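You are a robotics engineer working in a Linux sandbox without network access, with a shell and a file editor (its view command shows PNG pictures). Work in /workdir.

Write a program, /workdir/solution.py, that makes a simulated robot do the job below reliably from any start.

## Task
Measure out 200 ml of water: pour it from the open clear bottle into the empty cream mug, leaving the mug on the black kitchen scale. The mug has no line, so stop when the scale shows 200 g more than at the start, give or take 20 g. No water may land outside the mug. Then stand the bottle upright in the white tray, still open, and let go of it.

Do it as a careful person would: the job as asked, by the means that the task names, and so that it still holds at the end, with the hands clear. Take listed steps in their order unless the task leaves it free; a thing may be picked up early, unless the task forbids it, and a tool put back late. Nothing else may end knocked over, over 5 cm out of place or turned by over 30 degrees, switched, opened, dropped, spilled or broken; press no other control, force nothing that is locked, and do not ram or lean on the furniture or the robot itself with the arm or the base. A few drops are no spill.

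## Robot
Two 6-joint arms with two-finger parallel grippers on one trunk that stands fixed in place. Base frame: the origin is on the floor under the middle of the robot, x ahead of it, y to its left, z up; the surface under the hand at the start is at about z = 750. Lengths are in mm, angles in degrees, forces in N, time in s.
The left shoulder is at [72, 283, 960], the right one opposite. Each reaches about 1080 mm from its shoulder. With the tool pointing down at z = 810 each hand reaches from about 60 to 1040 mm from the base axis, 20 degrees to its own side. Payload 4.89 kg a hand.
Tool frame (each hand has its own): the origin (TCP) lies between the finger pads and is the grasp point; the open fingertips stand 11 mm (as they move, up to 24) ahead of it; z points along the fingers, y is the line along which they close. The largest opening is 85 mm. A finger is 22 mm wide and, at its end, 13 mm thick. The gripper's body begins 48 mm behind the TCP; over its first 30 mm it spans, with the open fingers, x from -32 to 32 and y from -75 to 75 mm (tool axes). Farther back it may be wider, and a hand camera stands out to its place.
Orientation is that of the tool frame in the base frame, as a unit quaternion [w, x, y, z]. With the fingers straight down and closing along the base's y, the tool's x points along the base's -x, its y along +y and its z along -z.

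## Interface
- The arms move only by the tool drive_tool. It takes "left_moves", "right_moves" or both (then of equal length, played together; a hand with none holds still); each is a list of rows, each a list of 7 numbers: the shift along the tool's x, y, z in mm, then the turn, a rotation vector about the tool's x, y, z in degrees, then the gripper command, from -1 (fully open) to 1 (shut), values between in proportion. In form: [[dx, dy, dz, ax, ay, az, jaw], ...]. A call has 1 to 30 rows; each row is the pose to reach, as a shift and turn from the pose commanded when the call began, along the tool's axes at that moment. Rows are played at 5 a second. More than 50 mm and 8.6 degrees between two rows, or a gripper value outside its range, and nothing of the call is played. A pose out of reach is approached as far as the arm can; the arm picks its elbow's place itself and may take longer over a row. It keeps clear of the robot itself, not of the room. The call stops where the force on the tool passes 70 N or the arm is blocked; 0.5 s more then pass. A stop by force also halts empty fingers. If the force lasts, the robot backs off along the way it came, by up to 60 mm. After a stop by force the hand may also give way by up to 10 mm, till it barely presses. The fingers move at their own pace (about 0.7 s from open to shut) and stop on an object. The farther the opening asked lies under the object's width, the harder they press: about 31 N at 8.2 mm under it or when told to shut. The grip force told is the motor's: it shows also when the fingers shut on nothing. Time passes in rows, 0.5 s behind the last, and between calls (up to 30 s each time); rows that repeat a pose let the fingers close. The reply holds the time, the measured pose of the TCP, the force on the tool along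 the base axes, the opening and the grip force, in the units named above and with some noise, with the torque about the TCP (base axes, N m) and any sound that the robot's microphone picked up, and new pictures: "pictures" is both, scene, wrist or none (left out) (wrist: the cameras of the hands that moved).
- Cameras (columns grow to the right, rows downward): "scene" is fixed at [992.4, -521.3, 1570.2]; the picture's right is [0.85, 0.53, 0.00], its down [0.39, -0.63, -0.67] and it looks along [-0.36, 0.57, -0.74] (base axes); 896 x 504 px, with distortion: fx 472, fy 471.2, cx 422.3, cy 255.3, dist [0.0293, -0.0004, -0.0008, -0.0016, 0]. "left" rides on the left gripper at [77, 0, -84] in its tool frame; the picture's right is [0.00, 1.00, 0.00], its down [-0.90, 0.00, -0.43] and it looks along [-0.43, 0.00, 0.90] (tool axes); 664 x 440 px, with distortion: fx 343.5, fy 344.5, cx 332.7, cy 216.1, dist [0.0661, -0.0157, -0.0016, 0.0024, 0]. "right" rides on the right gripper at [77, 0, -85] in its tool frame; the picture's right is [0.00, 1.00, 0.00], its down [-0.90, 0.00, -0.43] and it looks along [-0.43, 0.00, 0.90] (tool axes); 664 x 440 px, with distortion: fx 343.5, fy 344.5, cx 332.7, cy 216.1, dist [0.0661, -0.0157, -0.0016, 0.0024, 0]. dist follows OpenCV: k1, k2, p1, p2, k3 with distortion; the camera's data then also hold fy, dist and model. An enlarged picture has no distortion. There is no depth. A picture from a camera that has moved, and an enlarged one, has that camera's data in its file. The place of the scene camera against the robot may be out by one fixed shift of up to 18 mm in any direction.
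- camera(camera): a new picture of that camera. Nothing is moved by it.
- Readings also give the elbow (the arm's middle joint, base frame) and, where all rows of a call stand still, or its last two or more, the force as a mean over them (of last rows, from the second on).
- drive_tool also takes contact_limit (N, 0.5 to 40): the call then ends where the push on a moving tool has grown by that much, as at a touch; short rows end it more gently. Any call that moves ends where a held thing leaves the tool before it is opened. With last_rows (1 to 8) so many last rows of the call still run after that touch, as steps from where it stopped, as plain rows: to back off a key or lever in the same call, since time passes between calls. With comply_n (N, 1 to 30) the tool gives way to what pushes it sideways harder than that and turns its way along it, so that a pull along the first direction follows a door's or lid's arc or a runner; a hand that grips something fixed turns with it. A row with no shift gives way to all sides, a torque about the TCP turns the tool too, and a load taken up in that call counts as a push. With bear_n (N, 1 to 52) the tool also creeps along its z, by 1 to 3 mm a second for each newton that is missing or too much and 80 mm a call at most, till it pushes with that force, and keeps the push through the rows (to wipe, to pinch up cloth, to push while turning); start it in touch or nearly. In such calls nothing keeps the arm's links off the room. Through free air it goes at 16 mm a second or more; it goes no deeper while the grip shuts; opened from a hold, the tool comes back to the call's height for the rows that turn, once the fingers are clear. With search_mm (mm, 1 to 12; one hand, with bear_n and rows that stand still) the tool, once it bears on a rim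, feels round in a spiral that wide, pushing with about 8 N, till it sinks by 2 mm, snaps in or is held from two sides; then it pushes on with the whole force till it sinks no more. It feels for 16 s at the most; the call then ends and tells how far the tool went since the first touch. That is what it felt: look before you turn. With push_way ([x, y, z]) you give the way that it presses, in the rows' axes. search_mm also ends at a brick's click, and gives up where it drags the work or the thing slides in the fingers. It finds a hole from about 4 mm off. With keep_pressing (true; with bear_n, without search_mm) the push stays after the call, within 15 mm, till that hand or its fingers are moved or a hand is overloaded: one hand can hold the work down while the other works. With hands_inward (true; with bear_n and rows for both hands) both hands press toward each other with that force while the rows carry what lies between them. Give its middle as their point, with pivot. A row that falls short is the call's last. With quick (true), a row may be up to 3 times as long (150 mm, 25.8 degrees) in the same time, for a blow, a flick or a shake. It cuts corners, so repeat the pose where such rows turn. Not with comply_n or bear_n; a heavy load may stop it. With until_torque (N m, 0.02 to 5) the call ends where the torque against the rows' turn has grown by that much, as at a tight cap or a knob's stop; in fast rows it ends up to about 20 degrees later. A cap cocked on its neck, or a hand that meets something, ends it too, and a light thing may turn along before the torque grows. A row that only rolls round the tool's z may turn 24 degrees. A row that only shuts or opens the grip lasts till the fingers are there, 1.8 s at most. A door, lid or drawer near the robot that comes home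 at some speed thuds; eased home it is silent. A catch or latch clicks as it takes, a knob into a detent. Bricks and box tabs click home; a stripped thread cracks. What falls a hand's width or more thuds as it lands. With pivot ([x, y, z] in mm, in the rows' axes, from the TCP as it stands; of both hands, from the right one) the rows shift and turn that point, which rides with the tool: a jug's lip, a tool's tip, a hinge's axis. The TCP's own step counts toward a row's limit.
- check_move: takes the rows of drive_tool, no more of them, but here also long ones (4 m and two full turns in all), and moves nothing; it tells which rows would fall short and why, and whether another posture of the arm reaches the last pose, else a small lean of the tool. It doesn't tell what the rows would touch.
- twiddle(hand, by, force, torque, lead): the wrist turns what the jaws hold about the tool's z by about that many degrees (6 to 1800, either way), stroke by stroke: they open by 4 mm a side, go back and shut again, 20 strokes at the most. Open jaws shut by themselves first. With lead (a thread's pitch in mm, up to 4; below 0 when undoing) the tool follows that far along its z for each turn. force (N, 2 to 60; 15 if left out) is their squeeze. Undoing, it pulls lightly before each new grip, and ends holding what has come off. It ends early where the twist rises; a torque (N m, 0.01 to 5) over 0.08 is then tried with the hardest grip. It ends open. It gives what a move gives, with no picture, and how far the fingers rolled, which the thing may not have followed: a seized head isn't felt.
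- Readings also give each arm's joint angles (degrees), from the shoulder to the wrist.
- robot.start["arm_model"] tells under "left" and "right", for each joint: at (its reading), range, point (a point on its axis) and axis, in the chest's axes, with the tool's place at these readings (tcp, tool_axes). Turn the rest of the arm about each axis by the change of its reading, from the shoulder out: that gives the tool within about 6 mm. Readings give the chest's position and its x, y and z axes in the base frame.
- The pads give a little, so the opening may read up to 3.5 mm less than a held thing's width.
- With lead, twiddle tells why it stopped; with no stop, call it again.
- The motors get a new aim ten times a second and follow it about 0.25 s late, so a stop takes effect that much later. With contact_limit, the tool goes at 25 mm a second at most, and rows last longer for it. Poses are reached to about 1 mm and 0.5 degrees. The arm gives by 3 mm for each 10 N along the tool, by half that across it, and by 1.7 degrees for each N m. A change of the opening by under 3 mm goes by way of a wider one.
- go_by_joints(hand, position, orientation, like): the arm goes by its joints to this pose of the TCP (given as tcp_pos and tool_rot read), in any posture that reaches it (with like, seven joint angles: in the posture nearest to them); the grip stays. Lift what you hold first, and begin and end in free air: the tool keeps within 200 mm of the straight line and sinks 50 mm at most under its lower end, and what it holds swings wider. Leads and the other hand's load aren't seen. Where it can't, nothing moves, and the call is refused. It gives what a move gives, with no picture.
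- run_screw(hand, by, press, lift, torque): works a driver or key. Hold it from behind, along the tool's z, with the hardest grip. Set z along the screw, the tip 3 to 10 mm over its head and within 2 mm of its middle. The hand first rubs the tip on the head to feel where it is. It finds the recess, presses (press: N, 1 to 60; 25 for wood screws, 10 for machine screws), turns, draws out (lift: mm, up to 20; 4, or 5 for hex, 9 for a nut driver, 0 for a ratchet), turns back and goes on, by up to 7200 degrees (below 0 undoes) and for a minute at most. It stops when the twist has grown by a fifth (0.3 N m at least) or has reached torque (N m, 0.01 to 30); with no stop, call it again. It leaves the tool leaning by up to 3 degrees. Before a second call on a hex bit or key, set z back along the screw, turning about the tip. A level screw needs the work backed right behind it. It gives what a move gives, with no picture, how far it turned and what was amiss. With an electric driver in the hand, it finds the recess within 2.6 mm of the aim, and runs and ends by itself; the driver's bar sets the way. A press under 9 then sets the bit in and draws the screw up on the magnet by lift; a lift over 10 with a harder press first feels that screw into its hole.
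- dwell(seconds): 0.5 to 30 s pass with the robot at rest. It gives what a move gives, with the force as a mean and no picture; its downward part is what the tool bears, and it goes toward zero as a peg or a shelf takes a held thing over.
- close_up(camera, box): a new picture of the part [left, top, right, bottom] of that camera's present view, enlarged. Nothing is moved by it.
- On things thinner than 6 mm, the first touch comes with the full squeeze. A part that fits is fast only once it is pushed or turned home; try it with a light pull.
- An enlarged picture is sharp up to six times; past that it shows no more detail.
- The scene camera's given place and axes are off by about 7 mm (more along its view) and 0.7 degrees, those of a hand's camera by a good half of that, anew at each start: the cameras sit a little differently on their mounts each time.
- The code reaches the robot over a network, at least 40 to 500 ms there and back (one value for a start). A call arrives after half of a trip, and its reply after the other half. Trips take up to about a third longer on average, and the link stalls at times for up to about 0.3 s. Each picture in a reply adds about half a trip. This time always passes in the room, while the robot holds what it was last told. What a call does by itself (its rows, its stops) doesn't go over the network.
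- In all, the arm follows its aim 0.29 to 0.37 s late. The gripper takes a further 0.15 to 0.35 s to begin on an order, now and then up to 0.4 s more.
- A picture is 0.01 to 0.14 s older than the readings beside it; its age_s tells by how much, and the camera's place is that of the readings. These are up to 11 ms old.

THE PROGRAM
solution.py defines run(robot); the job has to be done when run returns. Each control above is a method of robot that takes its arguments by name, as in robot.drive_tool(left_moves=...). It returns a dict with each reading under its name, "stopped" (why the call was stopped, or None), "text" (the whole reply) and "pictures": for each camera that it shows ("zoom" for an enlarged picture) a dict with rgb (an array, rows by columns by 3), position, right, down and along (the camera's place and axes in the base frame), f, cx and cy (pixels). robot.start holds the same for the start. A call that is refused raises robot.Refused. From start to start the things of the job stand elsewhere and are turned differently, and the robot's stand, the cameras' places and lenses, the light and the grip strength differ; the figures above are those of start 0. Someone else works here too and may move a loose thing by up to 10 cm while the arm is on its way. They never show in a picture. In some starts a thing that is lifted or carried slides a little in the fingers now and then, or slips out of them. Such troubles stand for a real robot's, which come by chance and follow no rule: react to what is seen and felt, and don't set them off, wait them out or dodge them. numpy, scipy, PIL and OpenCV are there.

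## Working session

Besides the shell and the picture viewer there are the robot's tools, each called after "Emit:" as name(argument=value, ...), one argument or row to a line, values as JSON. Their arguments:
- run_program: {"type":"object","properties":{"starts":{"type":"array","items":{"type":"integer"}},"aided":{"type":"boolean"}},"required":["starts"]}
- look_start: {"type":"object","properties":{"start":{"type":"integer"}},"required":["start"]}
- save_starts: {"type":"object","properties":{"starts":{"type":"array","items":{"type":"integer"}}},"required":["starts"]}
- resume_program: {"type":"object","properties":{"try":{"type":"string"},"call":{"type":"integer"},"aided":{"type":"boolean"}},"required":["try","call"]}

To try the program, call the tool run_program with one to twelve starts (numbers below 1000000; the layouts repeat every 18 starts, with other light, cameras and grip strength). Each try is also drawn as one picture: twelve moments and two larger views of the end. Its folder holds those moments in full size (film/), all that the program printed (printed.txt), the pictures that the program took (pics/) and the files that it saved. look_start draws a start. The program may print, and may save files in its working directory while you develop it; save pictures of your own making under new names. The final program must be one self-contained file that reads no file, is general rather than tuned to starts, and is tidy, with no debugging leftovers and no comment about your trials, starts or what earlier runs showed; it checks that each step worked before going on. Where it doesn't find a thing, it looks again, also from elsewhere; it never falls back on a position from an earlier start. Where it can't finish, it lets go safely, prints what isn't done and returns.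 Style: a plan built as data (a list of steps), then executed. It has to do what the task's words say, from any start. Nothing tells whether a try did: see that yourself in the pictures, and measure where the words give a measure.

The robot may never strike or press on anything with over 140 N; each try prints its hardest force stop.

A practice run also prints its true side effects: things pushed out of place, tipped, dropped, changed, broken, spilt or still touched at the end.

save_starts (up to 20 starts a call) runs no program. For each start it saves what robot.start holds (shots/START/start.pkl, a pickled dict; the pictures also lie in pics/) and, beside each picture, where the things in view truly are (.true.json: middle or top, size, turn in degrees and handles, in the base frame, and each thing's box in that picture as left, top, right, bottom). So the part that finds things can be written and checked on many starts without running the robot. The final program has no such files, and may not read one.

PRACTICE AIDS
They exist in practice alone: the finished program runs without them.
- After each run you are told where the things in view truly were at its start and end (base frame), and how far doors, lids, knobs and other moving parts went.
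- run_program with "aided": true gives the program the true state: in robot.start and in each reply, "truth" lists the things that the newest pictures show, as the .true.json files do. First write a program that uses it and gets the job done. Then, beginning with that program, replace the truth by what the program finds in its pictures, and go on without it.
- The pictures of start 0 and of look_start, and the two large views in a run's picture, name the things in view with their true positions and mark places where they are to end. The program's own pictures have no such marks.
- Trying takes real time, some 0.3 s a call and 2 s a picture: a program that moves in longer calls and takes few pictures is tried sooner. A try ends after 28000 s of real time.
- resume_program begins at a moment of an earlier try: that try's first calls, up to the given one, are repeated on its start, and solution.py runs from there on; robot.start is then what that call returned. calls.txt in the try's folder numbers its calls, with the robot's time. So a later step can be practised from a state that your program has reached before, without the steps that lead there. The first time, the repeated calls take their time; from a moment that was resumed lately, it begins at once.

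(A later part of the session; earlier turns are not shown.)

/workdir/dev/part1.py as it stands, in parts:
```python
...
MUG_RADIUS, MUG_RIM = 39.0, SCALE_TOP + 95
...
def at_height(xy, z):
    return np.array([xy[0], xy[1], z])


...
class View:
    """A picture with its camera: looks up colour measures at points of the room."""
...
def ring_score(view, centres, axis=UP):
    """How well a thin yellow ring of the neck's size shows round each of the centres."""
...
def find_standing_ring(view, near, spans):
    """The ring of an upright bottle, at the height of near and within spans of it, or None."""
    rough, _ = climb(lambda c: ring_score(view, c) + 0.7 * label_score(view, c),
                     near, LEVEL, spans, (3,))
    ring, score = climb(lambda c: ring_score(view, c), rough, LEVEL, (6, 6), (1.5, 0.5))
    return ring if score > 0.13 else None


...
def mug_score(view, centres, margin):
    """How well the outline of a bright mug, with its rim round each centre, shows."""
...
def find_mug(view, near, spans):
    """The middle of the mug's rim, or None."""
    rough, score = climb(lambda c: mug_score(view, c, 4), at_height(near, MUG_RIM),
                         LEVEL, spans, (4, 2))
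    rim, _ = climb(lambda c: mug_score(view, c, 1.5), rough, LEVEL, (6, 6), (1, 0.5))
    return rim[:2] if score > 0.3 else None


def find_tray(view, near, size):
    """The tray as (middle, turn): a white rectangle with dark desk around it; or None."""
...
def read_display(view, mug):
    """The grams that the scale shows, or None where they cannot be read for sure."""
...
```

```bash
cd /workdir && cat dev/common.py && cat dev/e3.py && cat dev/art.txt && cat dev/mkart.py
```

```text
import numpy as np, cv2, pickle
from scipy.spatial.transform import Rotation as Rot
def quat(R):
    x,y,z,w=Rot.from_matrix(R).as_quat(); return [float(w),float(x),float(y),float(z)]
def mat(q): return Rot.from_quat([q[1],q[2],q[3],q[0]]).as_matrix()
def side(yaw,pitch=0):
    z=np.array([np.cos(np.radians(yaw))*np.cos(np.radians(pitch)),np.sin(np.radians(yaw))*np.cos(np.radians(pitch)),-np.sin(np.radians(pitch))])
    y=np.array([np.sin(np.radians(yaw)),-np.cos(np.radians(yaw)),0]); x=np.cross(y,z)
    return np.c_[x,y,z]
def rz(a): return Rot.from_euler('z',a,degrees=True).as_matrix()
def ry(a): return Rot.from_euler('y',a,degrees=True).as_matrix()
class Bot:
    def __init__(s,robot):
        s.r=robot; s.last=dict(robot.start); s.jaw={'left':-1,'right':-1}; s.n=0; s.cmd={}
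    def note(s,rep):
        s.last.update({k:v for k,v in rep.items() if k!='pictures'}); return rep
    def meas(s,h): return np.array(s.last[h+'_tcp_pos']),mat(s.last[h+'_tool_rot'])
    def pose(s,h): return s.cmd.get(h) or s.meas(h)
    def play(s,h,poses,**kw):
        rep=None
        for i in range(0,len(poses),30):
            p0,R0=s.pose(h)
            rows=[[*map(float,R0.T@(p-p0)),*map(float,np.degrees(Rot.from_matrix(R0.T@R).as_rotvec())),s.jaw[h]] for p,R in poses[i:i+30]]
            rep=s.note(s.r.drive_tool(**{h+'_moves':rows},**kw))
            s.cmd[h]=poses[i:i+30][-1]
            if rep['stopped'] or np.linalg.norm(s.meas(h)[0]-s.cmd[h][0])>4: print('STOPPED',h,rep['stopped'],s.meas(h)[0]-s.cmd[h][0]); s.cmd[h]=None; break
        return rep
    def line(s,h,p,R=None,v=25,w=5,**kw):
        p0,R0=s.pose(h); p=np.array(p,float); R=R0 if R is None else R
        rv=Rot.from_matrix(R0.T@R).as_rotvec()
        n=int(max(2,np.ceil(1.5*max(np.linalg.norm(p-p0)/v,np.degrees(np.linalg.norm(rv))/w))))
        u=np.arange(1,n+1)/n; u=u*u*(3-2*u)
        return s.play(h,[(p0+(p-p0)*t,R0@Rot.from_rotvec(rv*t).as_matrix()) for t in u],**kw)
    def pic(s,c,name=None,box=None):
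        rep=s.note(s.r.camera(camera=c) if box is None else s.r.close_up(camera=c,box=[int(b) for b in box]))
        P=rep['pictures'][c if box is None else 'zoom']
        if name: pickle.dump((P,{k:v for k,v in s.last.items() if k not in('pictures',)}),open(name+'.pkl','wb'))
        return P
def project(P,X):
    X=np.atleast_2d(X)-P['position']; c=X@np.array([P['right'],P['down'],P['along']]).T
    x,y=c[:,0]/c[:,2],c[:,1]/c[:,2]
    if 'dist' in P:
        k1,k2,p1,p2,k3=P['dist']; r=x*x+y*y; g=1+k1*r+k2*r*r+k3*r**3
        x,y=x*g+2*p1*x*y+p2*(r+2*x*x),y*g+p1*(r+2*y*y)+2*p2*x*y
    return np.c_[P['f']*x+P['cx'],P.get('fy',P['f'])*y+P['cy']]
def eye_pose(cam,target,up):
    a=np.array(target,float)-cam; a/=np.linalg.norm(a)
    r=np.cross(a,up); r/=np.linalg.norm(r); d=np.cross(a,r)
    C=np.array([[0,1,0],[-.9023,0,-.4311],[-.4311,0,.9023]])
    R=np.c_[r,d,a]@C
    return np.array(cam)-R@np.array([77,0,-84.]),R
import time
def watch(cam,target,lift=12):
    p,R=eye_pose(cam,target,[-1,0,0])
    R2=R@ry(-lift)
    return np.array(cam)-R2@np.array([77,0,-84.]),R2
def run(robot):
    b=Bot(robot); t0=time.time()
    T={t['name']:t for t in robot.start['truth']}
    def upd():
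        for t in b.last['truth']:
            o=T.get(t['name'])
            if o and t['name']!='water bottle' and np.linalg.norm(np.subtract(o['centre'],t['centre']))>2: print('MOVED',t['name'],o['centre'],t['centre'],o.get('yaw'),t.get('yaw'))
            T[t['name']]=t
    def st(tag):
        upd(); t=T['water bottle']; p,R=b.meas('right')
        print(tag,round(time.time()-t0),b.last['clock'],b.last['right_tcp_pos'],b.last['right_force'],b.last['right_width'],b.last['right_gripper_force'],t['centre'],t['tilt'],'inhand',(R.T@(t['centre']-p)).round(0),[l for l in b.last['text'].split('\n') if 'sound' in l or 'thud' in l])
    def C(n): return np.array(T[n]['centre'])
    def zoom(name,X,w):
        P=dict(b.r.start['pictures']['left']); p,R=b.meas('left')
        P.update(position=p+R@[77,0,-84],right=R@[0,1,0],down=R@[-.9023,0,-.4311],along=R@[-.4311,0,.9023])
        u=project(P,X)[0]
        b.pic('left',name,[u[0]-w,u[1]-w*.66,u[0]+w,u[1]+w*.66]); st(name)
    try:
        b.note(robot.go_by_joints(hand='right',position=[595,-200,1220],orientation=quat(side(0,30)),like=[10,0,0,110,20,-90,0]))
        b.cmd['right']=(np.array([595,-200,1220.]),side(0,30))
        b.pic('right','surveyR'); st('sR')
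        b.line('left',*watch([580,230,1300],[820,130,800],10),v=40,w=7)
        b.pic('left','surveyL'); st('sL')
        ring=C('water bottle')+[0,0,95]
        b.line('left',*watch(ring+[-170,220,220],ring),v=40,w=7)
        R=side(20); z=R[:,2]
        def g(): return np.r_[C('water bottle')[:2],845]
        b.line('right',g()-z*170+[0,0,160],R,v=40,w=7);st('high')
        b.line('right',g()-z*170+[0,0,85],R,v=40,w=7)
        b.pic('right','side170'); st('170')
        zoom('ring170',C('water bottle')+[0,0,95],150)
        b.line('right',g()-z*70+[0,0,40],R,v=30,w=7)
        b.pic('right','side70'); st('70')
        b.line('right',g()+z*4,R,v=15,w=7); st('at')
        b.jaw['right']=1
        b.play('right',[b.pose('right')]*2); st('shut')
        b.line('right',b.pose('right')[0]+[0,0,35],R,v=10); st('lifted')
        rim=C('mug')+[0,18,48]
        b.line('left',*watch(rim+[-130,170,240],rim+[-30,-20,0],10),v=40,w=7)
        b.pic('left','mug'); st('mug')
        rim=C('mug')+[0,18,48]
        R=side(8); u=-R[:,1]; z=R[:,2]
        def pose(th):
            Rt=R@rz(-th); off=Rt@np.array([118,-11.5,-4.])
            uu=np.interp(th,[0,30,45,55,100],[-170,-90,-35,-10,-10]); h=np.interp(th,[0,30,45,55,60,67,75,85],[135,115,95,80,65,48,35,24])
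            return rim+u*uu+[0,0,h]-off,Rt
        b.line('right',*pose(0),v=15,w=3); st('beside')
        b.play('right',[pose(t) for t in np.linspace(0,55,21)[1:]]); st('55')
        zoom('t55',rim+[-35,-10,0],150)
        b.play('right',[pose(t) for t in np.linspace(55,72,21)[1:]]); st('72')
        b.play('right',[pose(t) for t in np.linspace(72,79,26)[1:]])
        zoom('t79',rim+[-35,-10,0],150)
        b.play('right',[pose(t) for t in np.linspace(79,85.5,31)[1:]])
        b.note(robot.dwell(seconds=2))
        zoom('t85',rim+[-35,-10,0],150)
        b.play('right',[pose(t) for t in np.r_[np.linspace(85.5,55,11)[1:],np.linspace(55,0,18)[1:]]]); st('up')
        t=C('piece tray'); R=side(5); z=R[:,2]
        b.line('right',np.array([t[0],t[1],885])+4*z,R,v=20); st('over')
        b.line('left',*watch([650,t[1]+380,1200],t,10),v=40,w=7)
        b.pic('left','tray'); st('tray'); t=C('piece tray')
        b.line('right',np.array([t[0],t[1],875])+4*z,R,v=15); st('low')
        rep=b.line('right',np.array([t[0],t[1],835])+4*z,R,v=3,contact_limit=4); st('down')
        b.jaw['right']=-1
        b.play('right',[b.pose('right')]*2); st('open')
        b.line('right',b.pose('right')[0]-z*130,v=20)
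        b.pic('left','end'); st('end')
    except robot.Refused as e: print('REFUSED',e)
....+++-... ....-++-... ...-+++-... ...-+++-... ......-++-. .-++++++++. ....-++-... .---------- ...--++-... ...--++-...
..-######.. ...+###+... ..+######-. ..+######-. .....-###-. .-########- ...######-. .#########+ ..+######-. ..+#####+..
..###-+##+. .-#####+... .-###++###. .+###++###. .....####-. .-##+-----. ..###++###. .+++++++##+ .-##+--###- .+###++##+.
.+##-..+##. .-#+-##+... .###...+##- .###...+##- ....+#+##-. .+##-...... .-##-..-#+- .......-##- .+##...-##+ .###...+##-
.+##...-##- .--..##+... .---...-##- .---...-##- ...-##-##-. .+##....... .+##....... .......##+. .+##...-##+ .##+...-##-
.##+...-##+ .....##+... .......+##- .......+##. ...##--##-. .+##-+++-.. .##+.---... ......+##.. .+##-..+##- .##+...-##+
.##+....##+ .....##+... ......-###. ....++###-. ..+#+.-##-. .+#######+. .##++####-. .....-##-.. ..+##++##-. .###...-##+
.##+....##+ .....##+... .....+###-. ....+###-.. .-##..-##-. .+###++###- .####++###- .....##+... ..-#####+-. .+##+--###+
.##+....##+ .....##+... ....+###-.. ....+++##+. .##-..-##-. .---...-##+ .###-..-##+ ....-##-... .-##+--+##- .-#####+##+
.##+...-##+ .....##+... ...+##+.... .......+##- +##---+##+- ........### .###....##+ ....###.... .###....##+ ...+++--##+
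.+##...-##- .....##+... ..+##+..... .---...-##+ +########## ........### .###....##+ ...-##+.... -##+....### .......-##-
.+##-..+##. .....##+... .+##+...... -##+...-##+ -++++++##++ .##+...-##+ .+##-..-##+ ...+##-.... .##+....### .-++...+##-
..###-+##+. .----##+--- .###++++++- .###+-+###- ......-##-. .+##+-+###- .-###--###- ...+##-.... .+##-..+##+ .+##+-+##+.
..-######.. .+######### -#########+ .-#######+. ......-##-. ..#######+. ..-######+. ...###..... .-#######+. ..#######..
...-+++-... .-+++++++++ .+++++++++- ...+++++-.. .......++-. ...-++++-.. ...-++#+-.. ...+++..... ...-+##+-.. ...++#++...
........... ........... ........... ........... ........... ........... ........... ........... ........... ...........import pickle,numpy as np,cv2
exec(open('/workdir/dev/part1.py').read())
vals=[300]*6+[303,315,323,330,339,349,361,373,378,380,382,383,385,386,393,405,415,425,434,438,439,440,442,442,443,443,443]
acc={d:[] for d in range(10)}
for k,v in enumerate(vals):
    V=View(pickle.load(open(f'/workdir/runs/003_start1/d{k:02d}.pkl','rb'))[0])
    d=find_display(V,np.array([828,250.]))
    cells=digit_cells(V,*d)
    assert len(cells)==3
    for c,ch in zip(cells,str(v)): acc[int(ch)].append(c)
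print(d)
M=[np.mean(acc[d],0) for d in range(10)]
cv2.imwrite('/workdir/pics/m.png',cv2.resize(255-255*np.hstack(M),None,fx=3,fy=3).astype(np.uint8))
T=[cv2.resize(m[6:54,5:38],(11,16),interpolation=cv2.INTER_AREA) for m in M]
art='\n'.join(' '.join(''.join('.-+#'[int(round(3*min(1,x*1.05)))] for x in t[r]) for t in T) for r in range(16))
print(art); open('/workdir/dev/art.txt','w').write(art)
```

```bash
cd /workdir && cat > dev/build.py <<'EOF'
import os
s=open('/workdir/dev/part1.py').read().replace('@@ART@@',open('/workdir/dev/art.txt').read())
if os.path.exists('/workdir/dev/part2.py'): s+='\n\n'+open('/workdir/dev/part2.py').read()
open('/workdir/dev/sol.py','w').write(s)
EOF
python dev/build.py && cat > dev/t1.py <<'EOF'
import pickle,numpy as np,cv2,time,sys,glob
sys.path.insert(0,'/workdir/dev')
from sol import *
vals=[300]*6+[303,315,323,330,339,349,361,373,378,380,382,383,385,386,393,405,415,425,434,438,439,440,442,442,443,443,443]
t=time.time()
out=[]
for k,v in enumerate(vals):
    V=View(pickle.load(open(f'/workdir/runs/003_start1/d{k:02d}.pkl','rb'))[0])
    out.append(read_display(V,np.array([828,250.]))==v)
print(all(out),(time.time()-t)/len(vals))
for s in (2,3,11,17):
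    def L(n):
        P,last=pickle.load(open(f'/workdir/runs/004_start{s}/{n}.pkl','rb'))
        return View(P),{t['name']:t for t in last['truth']},last
    V,T,last=L('surveyL')
    mug=np.array(T['mug']['centre'][:2])+[0,18]
    t=time.time(); m=find_mug(V,np.array([820,100.]),(260,340)); 
    print(s,'survey mug',None if m is None else (m-mug).round(1),round(time.time()-t,2), 'disp',read_display(V,mug))
    b=np.array(T['water bottle']['centre'][:2])
    t=time.time(); r=find_standing_ring(V,np.array([800,0,950.]),(260,300)); print('   ring',None if r is None else (r[:2]-b).round(1),ring_score(V,r[None]),round(time.time()-t,2))
    t=time.time(); tr=find_tray(V,np.array([820,-150.]),(600,800)); print('   tray',tr,T.get('piece tray',{}).get('centre'),T.get('piece tray',{}).get('yaw'),round(time.time()-t,2))
    for n in ('surveyR','ring170','side170','side70'):
        V,T2,last=L(n)
        r=find_standing_ring(V,np.r_[b+[20,-15],950.],(110,110)); print('   ',n,None if r is None else ((r[:2]-b).round(1),ring_score(V,r[None]).round(2)))
    for n in ('mug','t55','t79','t85'):
        V,T2,last=L(n)
        m=find_mug(V,mug+[10,10],(110,110)); print('   ',n,None if m is None else ((m-mug).round(1),mug_score(V,at_height(m,MUG_RIM)[None],4).round(2)),read_display(V,mug))
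    for n in ('tray','end'):
        V,T2,last=L(n)
        print('   ',n,find_tray(V,np.array(T2['piece tray']['centre'][:2])+[20,20],(500,500)),T2['piece tray']['centre'],T2['piece tray'].get('yaw'))
print(T['piece tray'])
EOF
python dev/t1.py
```

```text
True 0.07374895702708852
2 survey mug [-2.  0.] 0.53 disp 300
   ring [-3.   0.5] [0.16685608] 0.58
   tray (array([ 930., -148.]), 5) [929.0, -143.0, 761.0] 6.0 0.54
    surveyR (array([-1., -3.]), array([0.15], dtype=float32))
    ring170 (array([-4.5,  2. ]), array([0.16], dtype=float32))
    side170 (array([ 2., -2.]), array([0.29], dtype=float32))
    side70 (array([ 1.5, -3. ]), array([0.33], dtype=float32))
    mug (array([-3.5, -0.5]), array([0.38], dtype=float32)) 300
    t55 (array([-3.5, -0.5]), array([0.38], dtype=float32)) None
    t79 (array([-3.5, -0.5]), array([0.38], dtype=float32)) None
    t85 (array([-3.5, -0.5]), array([0.3], dtype=float32)) None
    tray None [973.0, -262.0, 761.0] 25.0
    end (array([1064., -398.]), 40) [1052.0, -374.0, 761.0] 37.0
3 survey mug [-8.5 -3.5] 0.46 disp None
   ring [-9.5  1. ] [0.19029868] 0.59
   tray (array([1118., -168.]), 0) [825.0, -223.0, 761.0] -54.0 0.49
    surveyR (array([-1.5,  6. ]), array([0.18], dtype=float32))
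    ring170 (array([-4. , -5.5]), array([0.33], dtype=float32))
    side170 (array([11. ,  8.5]), array([0.42], dtype=float32))
    side70 (array([62., 35.]), array([0.46], dtype=float32))
    mug (array([-6.5, -6. ]), array([0.41], dtype=float32)) 300
    t55 (array([-6. , -5.5]), array([0.42], dtype=float32)) None
    t79 (array([-6., -6.]), array([0.41], dtype=float32)) None
    t85 (array([-5.5, -7. ]), array([0.39], dtype=float32)) None
    tray (array([1093., -175.]), 175) [825.0, -223.0, 761.0] -54.0
    end (array([ 817., -223.]), 125) [825.0, -223.0, 761.0] -54.0
11 survey mug [ 3. -2.] 0.52 disp 300
   ring [-2.   3.5] [0.25829795] 0.6
   tray (array([ 782., -360.]), 135) [774.0, -360.0, 761.0] 135.0 0.45
    surveyR (array([-5.,  2.]), array([0.2], dtype=float32))
    ring170 (array([ 1.5, -0.5]), array([0.22], dtype=float32))
    side170 (array([-10.5,   1.5]), array([0.36], dtype=float32))
    side70 (array([-13. ,   1.5]), array([0.2], dtype=float32))
    mug (array([ 3. , -2.5]), array([0.4], dtype=float32)) 300
    t55 (array([ 3., -2.]), array([0.39], dtype=float32)) 300
    t79 (array([ 3. , -2.5]), array([0.39], dtype=float32)) 353
    t85 (array([ 3.5, -2. ]), array([0.4], dtype=float32)) 487
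    tray (array([ 584., -341.]), 0) [720.0, -497.0, 761.0] 146.0
    end (array([ 583., -474.]), 0) [551.0, -626.0, 11.0] 24.0
17 survey mug [ 3.5 -3. ] 0.52 disp 300
   ring [ 2.  -1.5] [0.18120247] 0.59
   tray (array([ 818., -348.]), 135) [809.0, -335.0, 761.0] -44.0 0.48
    surveyR (array([ 2.5, -3. ]), array([0.2], dtype=float32))
    ring170 (array([ 5. , -5.5]), array([0.23], dtype=float32))
    side170 (array([ 6.5, -0.5]), array([0.32], dtype=float32))
    side70 (array([11.5,  1. ]), array([0.47], dtype=float32))
    mug (array([ 1.5, -4.5]), array([0.35], dtype=float32)) 300
    t55 (array([ 2., -5.]), array([0.37], dtype=float32)) None
    t79 (array([ 4., -3.]), array([0.34], dtype=float32)) None
    t85 (array([ 2., -5.]), array([0.33], dtype=float32)) None
    tray (array([1077., -227.]), 0) [809.0, -335.0, 761.0] -44.0
    end (array([1077., -227.]), 0) [809.0, -335.0, 761.0] -44.0
{'name': 'piece tray', 'centre': [809.0, -335.0, 761.0], 'size': [170.0, 230.0, 22.0], 'yaw': -44.0, 'tilt': 0, 'foot_top_z': [750.0, 772.0]}
```

```bash
cd /workdir && cat dev/pk2png.py; python dev/pk2png.py pics/a.png 3 660 runs/004_start3/{surveyL,side70,t55,tray}.pkl runs/004_start17/{tray,end}.pkl runs/004_start2/{t55,t85,ring170}.pkl
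```

```text
import sys,pickle,cv2,numpy as np
out=sys.argv[1]; cols=int(sys.argv[2]); W=int(sys.argv[3]); ims=[]
for f in sys.argv[4:]:
    im=np.ascontiguousarray(pickle.load(open(f,'rb'))[0]['rgb'][...,::-1]); H=int(W*440/664)
    if f.split('/')[-1][0]=='d': im=cv2.rotate(im,cv2.ROTATE_180)
    s=min(W/im.shape[1],H/im.shape[0]); im=cv2.resize(im,None,fx=s,fy=s,interpolation=cv2.INTER_AREA)
    c=np.zeros((H,W,3),np.uint8); c[:im.shape[0],:im.shape[1]]=im[:H,:W]
    cv2.putText(c,f.split('/')[-1][:-4],(3,12),0,.45,(0,255,255),1); ims.append(c)
while len(ims)%cols: ims.append(np.zeros_like(ims[0]))
cv2.imwrite(out,np.vstack([np.hstack(ims[i:i+cols]) for i in range(0,len(ims),cols)]))
```

View /workdir/pics/a.png

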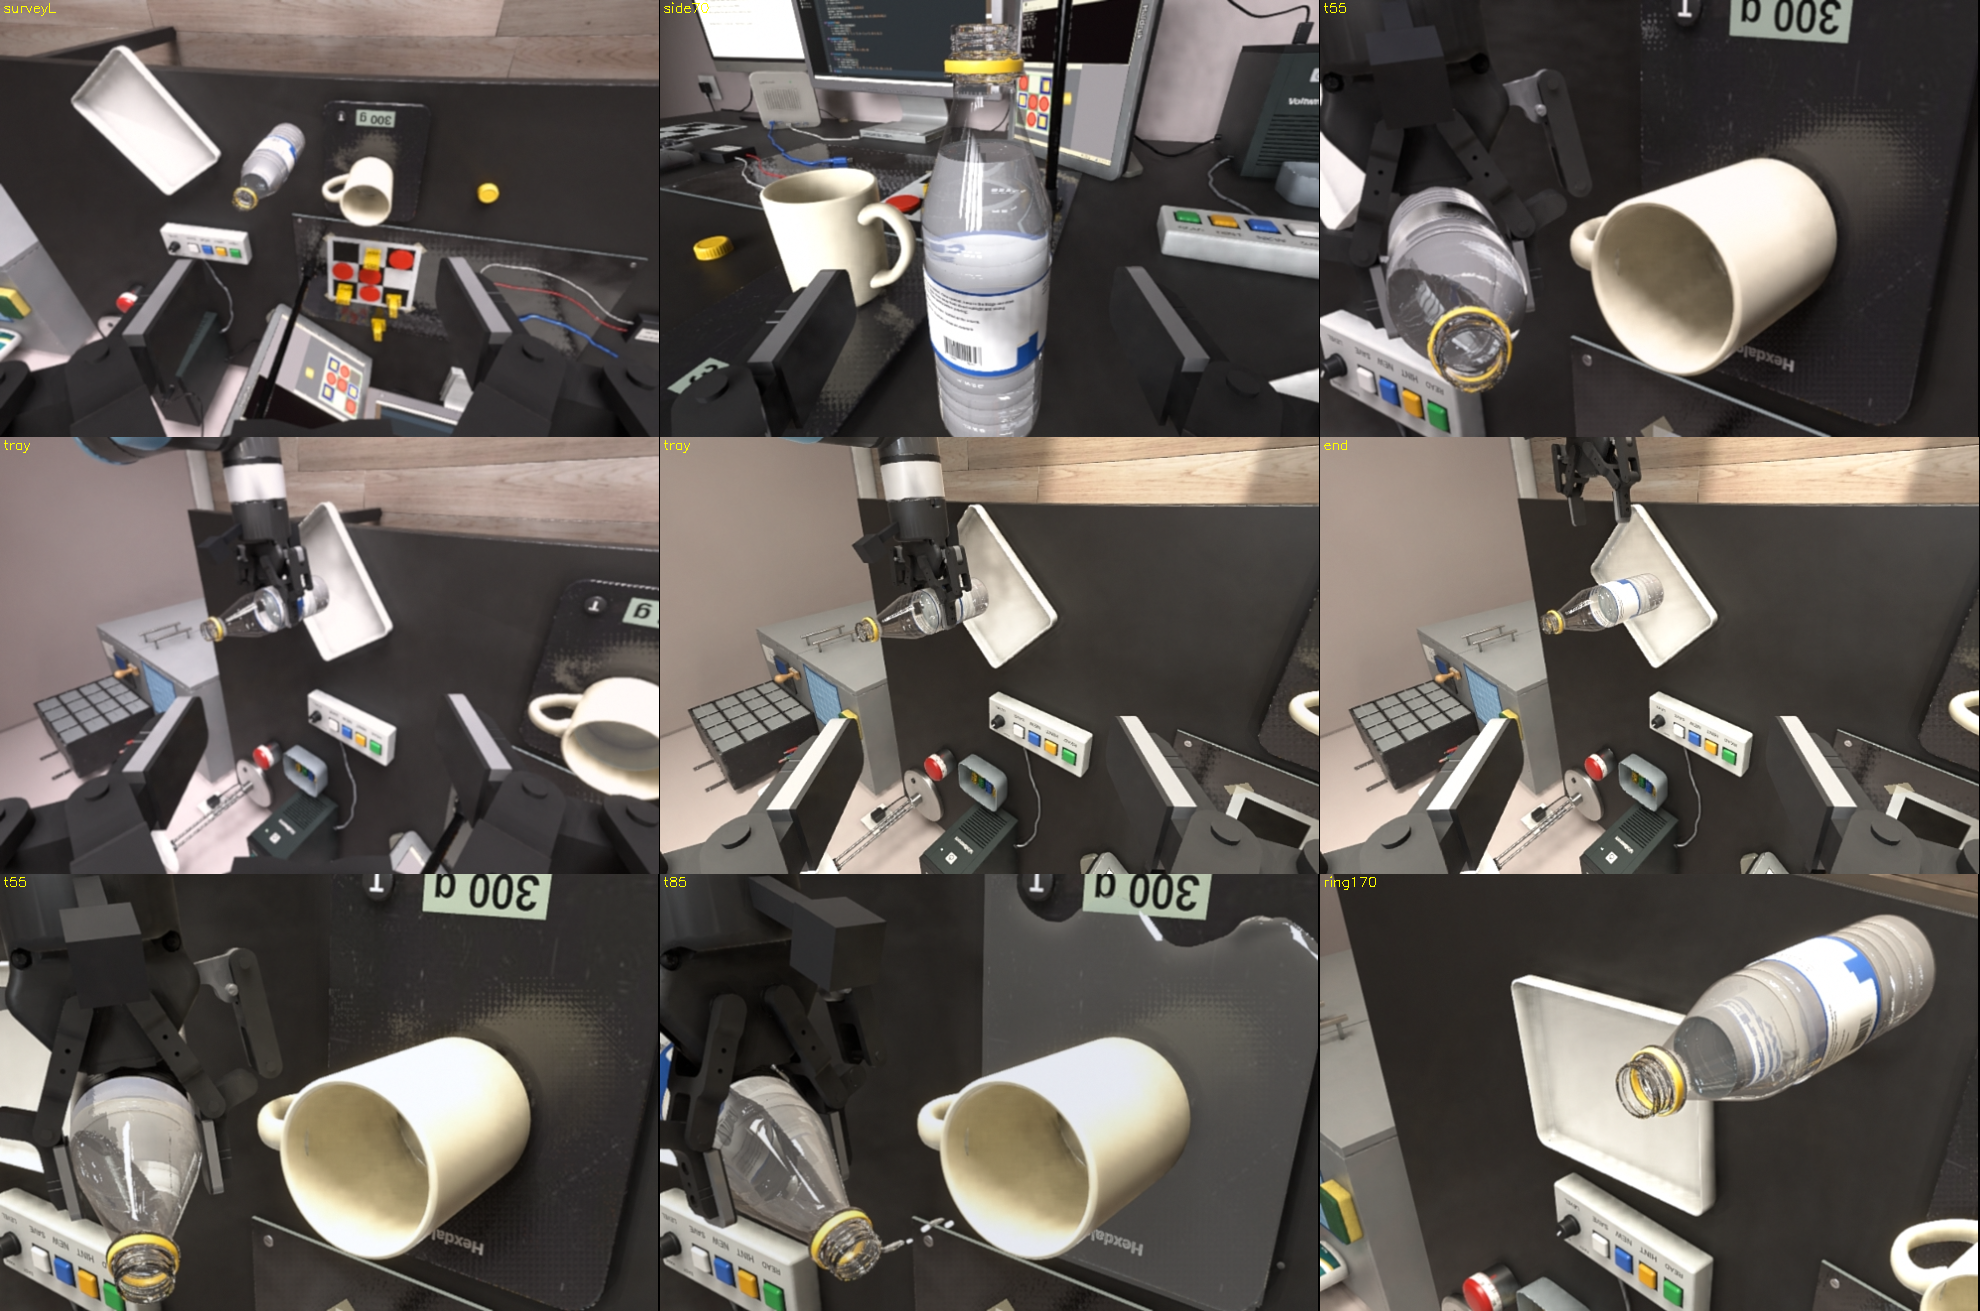

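```bash
cd /workdir && cat dev/e4.py | sed -n 1,200p | tail -45; for s in 2 4 5 6 7 8 9 10 11 12 13 14; do echo "== $s"; grep -o '^[a-zA-Z0-9]* .*inhand \[[^]]*\]' runs/005_start$s/printed.txt | awk '{print $1, $3, substr($0, index($0,"inhand")+7)}' | tr '\n' ';' | cut -c1-700; echo; done
```

```text
        t=T['water bottle']; p,R=b.meas('right'); ih=R.T@(t['centre']-p)
        if S['held'] is not None and np.linalg.norm(ih-S['held'])>2.5:
            print('SLID',tag,b.last['clock'],(ih-S['held']).round(),'tilt',t['tilt'],'z',t['centre'][2],b.last['right_force'],b.last['right_width'],b.last['right_gripper_force'],b.last['stopped'],[l for l in b.last['text'].split('\n') if 'sound' in l or 'thud' in l]); S['held']=ih
        if tag=='shut': S['held']=ih; print('shut',b.last['clock'],b.last['right_width'],b.last['right_gripper_force'])
        if S['held'] is not None and b.last['right_width']<45: print('LOST',tag,t); raise StopIteration
    def C(n): return np.array(T[n]['centre'])
    try:
        b.note(robot.go_by_joints(hand='right',position=[595,-200,1220],orientation=quat(side(0,30)),like=[10,0,0,110,20,-90,0])); st('j')
        R=side(20); z=R[:,2]
        def g(): return np.r_[C('water bottle')[:2],845]
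        b.line('right',g()-z*170+[0,0,160],R,v=40,w=7);st('high')
        b.line('right',g()-z*170+[0,0,85],R,v=40,w=7);st('170')
        b.line('right',g()-z*120+[0,0,60],R,v=40,w=7);st('120')
        b.line('right',g()-z*70+[0,0,40],R,v=30,w=7); st('70')
        b.line('right',g()+z*4,R,v=15,w=7); st('at')
        b.jaw['right']=1
        b.play('right',[b.pose('right')]*2); st('shut')
        b.line('right',b.pose('right')[0]+[0,0,60],R,v=10); st('lifted')
        rim=C('mug')+[0,18,48]
        R=side(8); u=-R[:,1]; z=R[:,2]
        def pose(th):
            Rt=R@rz(-th); off=Rt@np.array([118,-11.5,-4.])
            uu=np.interp(th,[0,30,45,55,100],[-170,-90,-35,-10,-10]); h=np.interp(th,[0,30,45,55,60,67,75,85],[160,140,115,100,65,48,35,24])
            return rim+u*uu+[0,0,h]-off,Rt
        b.line('right',*pose(0),v=15,w=3); st('beside')
        b.note(robot.dwell(seconds=2)); st('dwell')
        b.play('right',[pose(t) for t in np.linspace(0,30,11)[1:]]); st('30')
        b.play('right',[pose(t) for t in np.linspace(30,55,11)[1:]]); st('55')
        for i in range(3): b.note(robot.dwell(seconds=4)); st('dwell55')
        b.play('right',[pose(t) for t in np.linspace(55,30,11)[1:]]); st('b30')
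        b.play('right',[pose(t) for t in np.linspace(30,0,11)[1:]]); st('up')
        t=C('piece tray'); R=side(5); z=R[:,2]
        q=np.array([t[0],t[1],905])+4*z
        b.line('right',(q+b.pose('right')[0])/2,R,v=20); st('half')
        t=C('piece tray');q=np.array([t[0],t[1],905])+4*z
        b.line('right',q,R,v=20); st('over')
        t=C('piece tray');q=np.array([t[0],t[1],905])+4*z
        b.line('right',q,R,v=20); st('over2')
        rep=b.line('right',np.array([t[0],t[1],835])+4*z,R,v=4,contact_limit=4); st('down')
        b.jaw['right']=-1; S['held']=None; T['water bottle']=None
        b.play('right',[b.pose('right')]*2)
        b.line('right',b.pose('right')[0]-z*130,v=20)
    except robot.Refused as e: print('REFUSED',e)
    except StopIteration: pass
    print(' '*1500)
== 2

== 4

== 5

== 6

== 7

== 8

== 9

== 10

== 11

== 12

== 13

== 14
```

```bash
cd /workdir && cat dev/clear.py | head -60; cat dev/kin.py; python - <<'EOF'
import pickle
s=pickle.load(open('/workdir/shots/0/start.pkl','rb'))
print(s.keys()); print({k:v for k,v in s['pictures']['left'].items() if k!='rgb'})
P,last=pickle.load(open('/workdir/runs/004_start3/t55.pkl','rb'))
print({k:(v if k!='rgb' else v.shape) for k,v in P.items()}); print(last['text'][:1500])
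EOF
```

```text
import sys; sys.path.insert(0,'dev')
from common import *
def box(x,y,z,s=5):
    g=[np.linspace(a,b,max(2,int((b-a)/s)+1)) for a,b in (x,y,z)]
    return np.stack(np.meshgrid(*g),-1).reshape(-1,3)
G=[]
for sg in (1,-1):
    G.append(box((-11,11),(30,46),(-20,20))*[1,sg,1])
    G.append(box((-14,14),(30,58),(-35,-15))*[1,sg,1])
    G.append(box((-20,20),(10,72),(-80,-35))*[1,sg,1])
G.append(box((-38,38),(-38,38),(-150,-48)))
G.append(box((60,110),(-25,25),(-120,-70)))
G=np.vstack(G)
def bottle(grip):
    h=np.arange(0,214,2.); r=np.interp(h,[0,6,138,148,158,168,178,188,195,197,204,205,213],[26,32,32,29.5,25.5,21,17,13.2,12.5,16.3,15.5,13.5,13.5])
    a=np.radians(np.arange(0,360,10))
    return np.stack([np.repeat(h-grip,len(a)),np.outer(r,np.cos(a)).ravel(),np.outer(r,np.sin(a)).ravel()-4],-1)
def dist(X):
    r=np.hypot(X[:,0],X[:,1]); z=X[:,2]
    body=np.hypot(np.maximum(r-39,0),np.maximum(z-863,0))
    handle=np.hypot(np.maximum(r-50,0),np.maximum(z-828,0))-27
    return np.minimum(body,handle).min(), z.min()-772
for grip in (95,105,115):
  Bt=bottle(grip); print('grip',grip)
  for th,uu in [(0,-170),(15,-135),(30,-90),(45,-35),(55,-8),(60,-8),(64,-8),(67,-8),(70,-8),(75,-8),(80,-8),(85,-8),(90,-8),(100,-8)]:
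    R=side(0)@rz(-th); lip=np.array([213-grip,-11.5,-4])
    for h in range(10,200):
        p=np.array([0,uu,863+h])-R@lip
        a=dist(G@R.T+p); b=dist(Bt@R.T+p)
        if min(a+b)>=12: break
    print(th,uu,'h',h,'tcp',p.round(),np.round(a),np.round(b))
import pickle,numpy as np
from scipy.spatial.transform import Rotation as Rot
from scipy.optimize import least_squares
d=pickle.load(open('/workdir/shots/0/start.pkl','rb'))
AM=d['arm_model']; CH=np.array([0,0,960.])
def fk(hand,q):
    m=AM[hand]; R=np.eye(3); t=np.zeros(3); pts=[]
    for i in range(7):
        a=np.array(m['axis'][i]); p=np.array(m['point'][i])
        pts.append(R@p+t+CH)
        if np.linalg.norm(a)<.5: continue
        Ri=Rot.from_rotvec(a/np.linalg.norm(a)*np.radians(q[i]-m['at'][i])).as_matrix()
        t=R@(p-Ri@p)+t; R=R@Ri
    return R@np.array(m['tcp'])+t+CH, R@np.array(m['tool_axes']).T, pts
def ik(hand,p,R,q0):
    idx=[0,1,3,4,5,6]
    def f(x):
        q=np.zeros(7); q[idx]=x
        pp,RR,_=fk(hand,q)
        return np.r_[pp-p,200*Rot.from_matrix(R@RR.T).as_rotvec()]
    s=least_squares(f,np.array(q0,float)[idx]); q=np.zeros(7); q[idx]=s.x
    return q,np.linalg.norm(s.fun)
def side(yaw,pitch=0):
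    z=np.array([np.cos(np.radians(yaw))*np.cos(np.radians(pitch)),np.sin(np.radians(yaw))*np.cos(np.radians(pitch)),-np.sin(np.radians(pitch))])
    y=np.array([np.sin(np.radians(yaw)),-np.cos(np.radians(yaw)),0]); x=np.cross(y,z)
    return np.c_[x,y,z]
if __name__=='__main__':
    np.set_printoptions(precision=0,suppress=True,linewidth=200)
    for p in [(652,-17,850),(550,-17,850),(900,30,850),(760,94,850),(850,-110,850),(820,-374,860),(929,-143,860),(778,110,910),(878,110,910),(778,10,910),(500,-250,1050)]:
      for yaw in (0,20,40):
        q,e=ik('right',np.array(p),side(yaw),[0,20,0,110,40,-90,0])
        _,_,pts=fk('right',q)
        print(p,yaw,q,round(e,1),'elbow',pts[3],'w1',pts[4],'w2',pts[5],'w3',pts[6])
dict_keys(['stopped', 'text', 'clock', 'left_tcp_pos', 'left_tool_rot', 'left_force', 'left_ft_torque', 'left_width', 'left_gripper_force', 'left_joint angles', 'left_elbow', 'right_tcp_pos', 'right_tool_rot', 'right_force', 'right_ft_torque', 'right_width', 'right_gripper_force', 'right_joint angles', 'right_elbow', 'chest position', 'chest axes', 'pictures', 'arm_model'])
{'position': array([ 527.9,  334.4, 1238.5]), 'right': array([ 3.e-04,  1.e+00, -5.e-04]), 'down': array([0.9023, 0.    , 0.4311]), 'along': array([ 4.311e-01, -6.000e-04, -9.023e-01]), 'f': 343.5, 'cx': 332.7, 'cy': 216.1, 'fy': 344.5, 'dist': array([ 0.0661, -0.0157, -0.0016,  0.0024,  0.    ]), 'model': 'radial', 'age_s': 0.048}
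{'position': array([ 747.9,  370.3, 1102.6]), 'right': array([-0.001 ,  0.7855, -0.6189]), 'down': array([0.883 , 0.2912, 0.3683]), 'along': array([ 0.4695, -0.546 , -0.6938]), 'f': 769.7, 'cx': 317.1, 'cy': 362.7, 'age_s': 0.07, 'rgb': (441, 664, 3)}
2.24 times; it has an f, cx and cy of its own
```

```bash
cd /workdir && for s in 2 4 5 6 7 8 9 10 11 12 13 14; do echo "== $s"; grep -E 'SLID|shut|LOST|MOVED|STOP' runs/005_start$s/printed.txt | cut -c1-150; done; sed -n 1,16p dev/e4.py
```

```text
== 2
shut 17.0 59.9 38.2
STOPPED right stopped in row 21 (right hand): the force on the tool changed by as much as was asked; the [ 0.11522121 -2.34862297 16.        ]
== 4
MOVED shut 16.0 water bottle [813.0, -15.0, 856.0] [815.0, -17.0, 857.0] -148.0 -148.0 tcp [818.2, -15.5, 845.4]
shut 16.0 58.4 42.3
STOPPED right stopped in row 21 (right hand): the force on the tool changed by as much as was asked; the [-1.48477879 -1.94862297 14.6       ]
== 5
shut 16.1 60.4 29.6
STOPPED right stopped in row 21 (right hand): the force on the tool changed by as much as was asked; the [ 0.81522121 -2.04862297 15.5       ]
== 6
shut 16.0 58.9 24.9
SLID beside 22.1 [-7. -1. -1.] tilt 2 z 910.0 [-0.3, 1.1, -5.1] 58.9 24.5 None []
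SLID up 49.3 [-5. -0. -1.] tilt 4 z 904.0 [-0.7, -0.3, -3.8] 58.9 24.4 None []
SLID over 55.5 [-14.   1.  -1.] tilt 7 z 892.0 [-0.5, 0.4, -3.8] 58.9 24.3 None []
STOPPED right stopped in row 14 (right hand): the force on the tool changed by as much as was asked; the [-0.48477879 -1.84862297 41.3       ]
== 7
shut 16.6 60.9 21.6
STOPPED right stopped in row 22 (right hand): the force on the tool changed by as much as was asked; the [-0.28477879 -1.74862297 13.3       ]
== 8
shut 15.5 58.3 40.9
STOPPED right stopped in row 22 (right hand): the force on the tool changed by as much as was asked; the [ 0.31522121 -2.24862297 13.2       ]
== 9
shut 17.4 60.5 24.5
STOPPED right stopped in row 22 (right hand): the force on the tool changed by as much as was asked; the [-0.88477879 -0.14862297 13.6       ]
== 10
shut 17.5 58.5 44.7
STOPPED right stopped in row 20 (right hand): the force on the tool changed by as much as was asked; the [ 0.31522121 -0.54862297 16.8       ]
SLID down 63.1 [-2. -1. -2.] tilt 1 z 861.0 [0.1, -1.0, -3.8] 57.7 42.8 stopped in row 20 (right hand): the force on the tool changed by as much as wa
== 11
shut 18.5 59.9 26.1
SLID up 54.6 [-3.  0. -1.] tilt 1 z 913.0 [0.3, -0.4, -5.0] 58.6 24.2 None []
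STOPPED right stopped in row 21 (right hand): the force on the tool changed by as much as was asked; the [-0.18477879 -0.04862297 16.7       ]
== 12
shut 18.3 58.6 31.3
STOPPED right stopped in row 22 (right hand): the force on the tool changed by as much as was asked; the [-2.78477879 -0.94862297 11.4       ]
== 13
shut 15.5 59.6 27.9
STOPPED right stopped in row 21 (right hand): the force on the tool changed by as much as was asked; the [ 0.81522121  1.65137703 14.3       ]
== 14
shut 16.5 60.3 31.3
STOPPED right stopped in row 22 (right hand): the force on the tool changed by as much as was asked; the [-0.68477879 -0.34862297 12.8       ]
def run(robot):
    b=Bot(robot)
    T={t['name']:t for t in robot.start['truth']}
    S={'held':None}
    def st(tag):
        for t in b.last['truth']:
            o=T.get(t['name'])
            if o and t['name'] in (['mug','piece tray','kitchen scale']+(['water bottle'] if S['held'] is None else [])) and np.linalg.norm(np.subtract(o['centre'],t['centre']))>2.5: print('MOVED',tag,b.last['clock'],t['name'],o['centre'],t['centre'],o.get('yaw'),t.get('yaw'),'tcp',b.last['right_tcp_pos'])
            T[t['name']]=t
        t=T['water bottle']; p,R=b.meas('right'); ih=R.T@(t['centre']-p)
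        if S['held'] is not None and np.linalg.norm(ih-S['held'])>2.5:
            print('SLID',tag,b.last['clock'],(ih-S['held']).round(),'tilt',t['tilt'],'z',t['centre'][2],b.last['right_force'],b.last['right_width'],b.last['right_gripper_force'],b.last['stopped'],[l for l in b.last['text'].split('\n') if 'sound' in l or 'thud' in l]); S['held']=ih
        if tag=='shut': S['held']=ih; print('shut',b.last['clock'],b.last['right_width'],b.last['right_gripper_force'])
        if S['held'] is not None and b.last['right_width']<45: print('LOST',tag,t); raise StopIteration
    def C(n): return np.array(T[n]['centre'])
    try:
```

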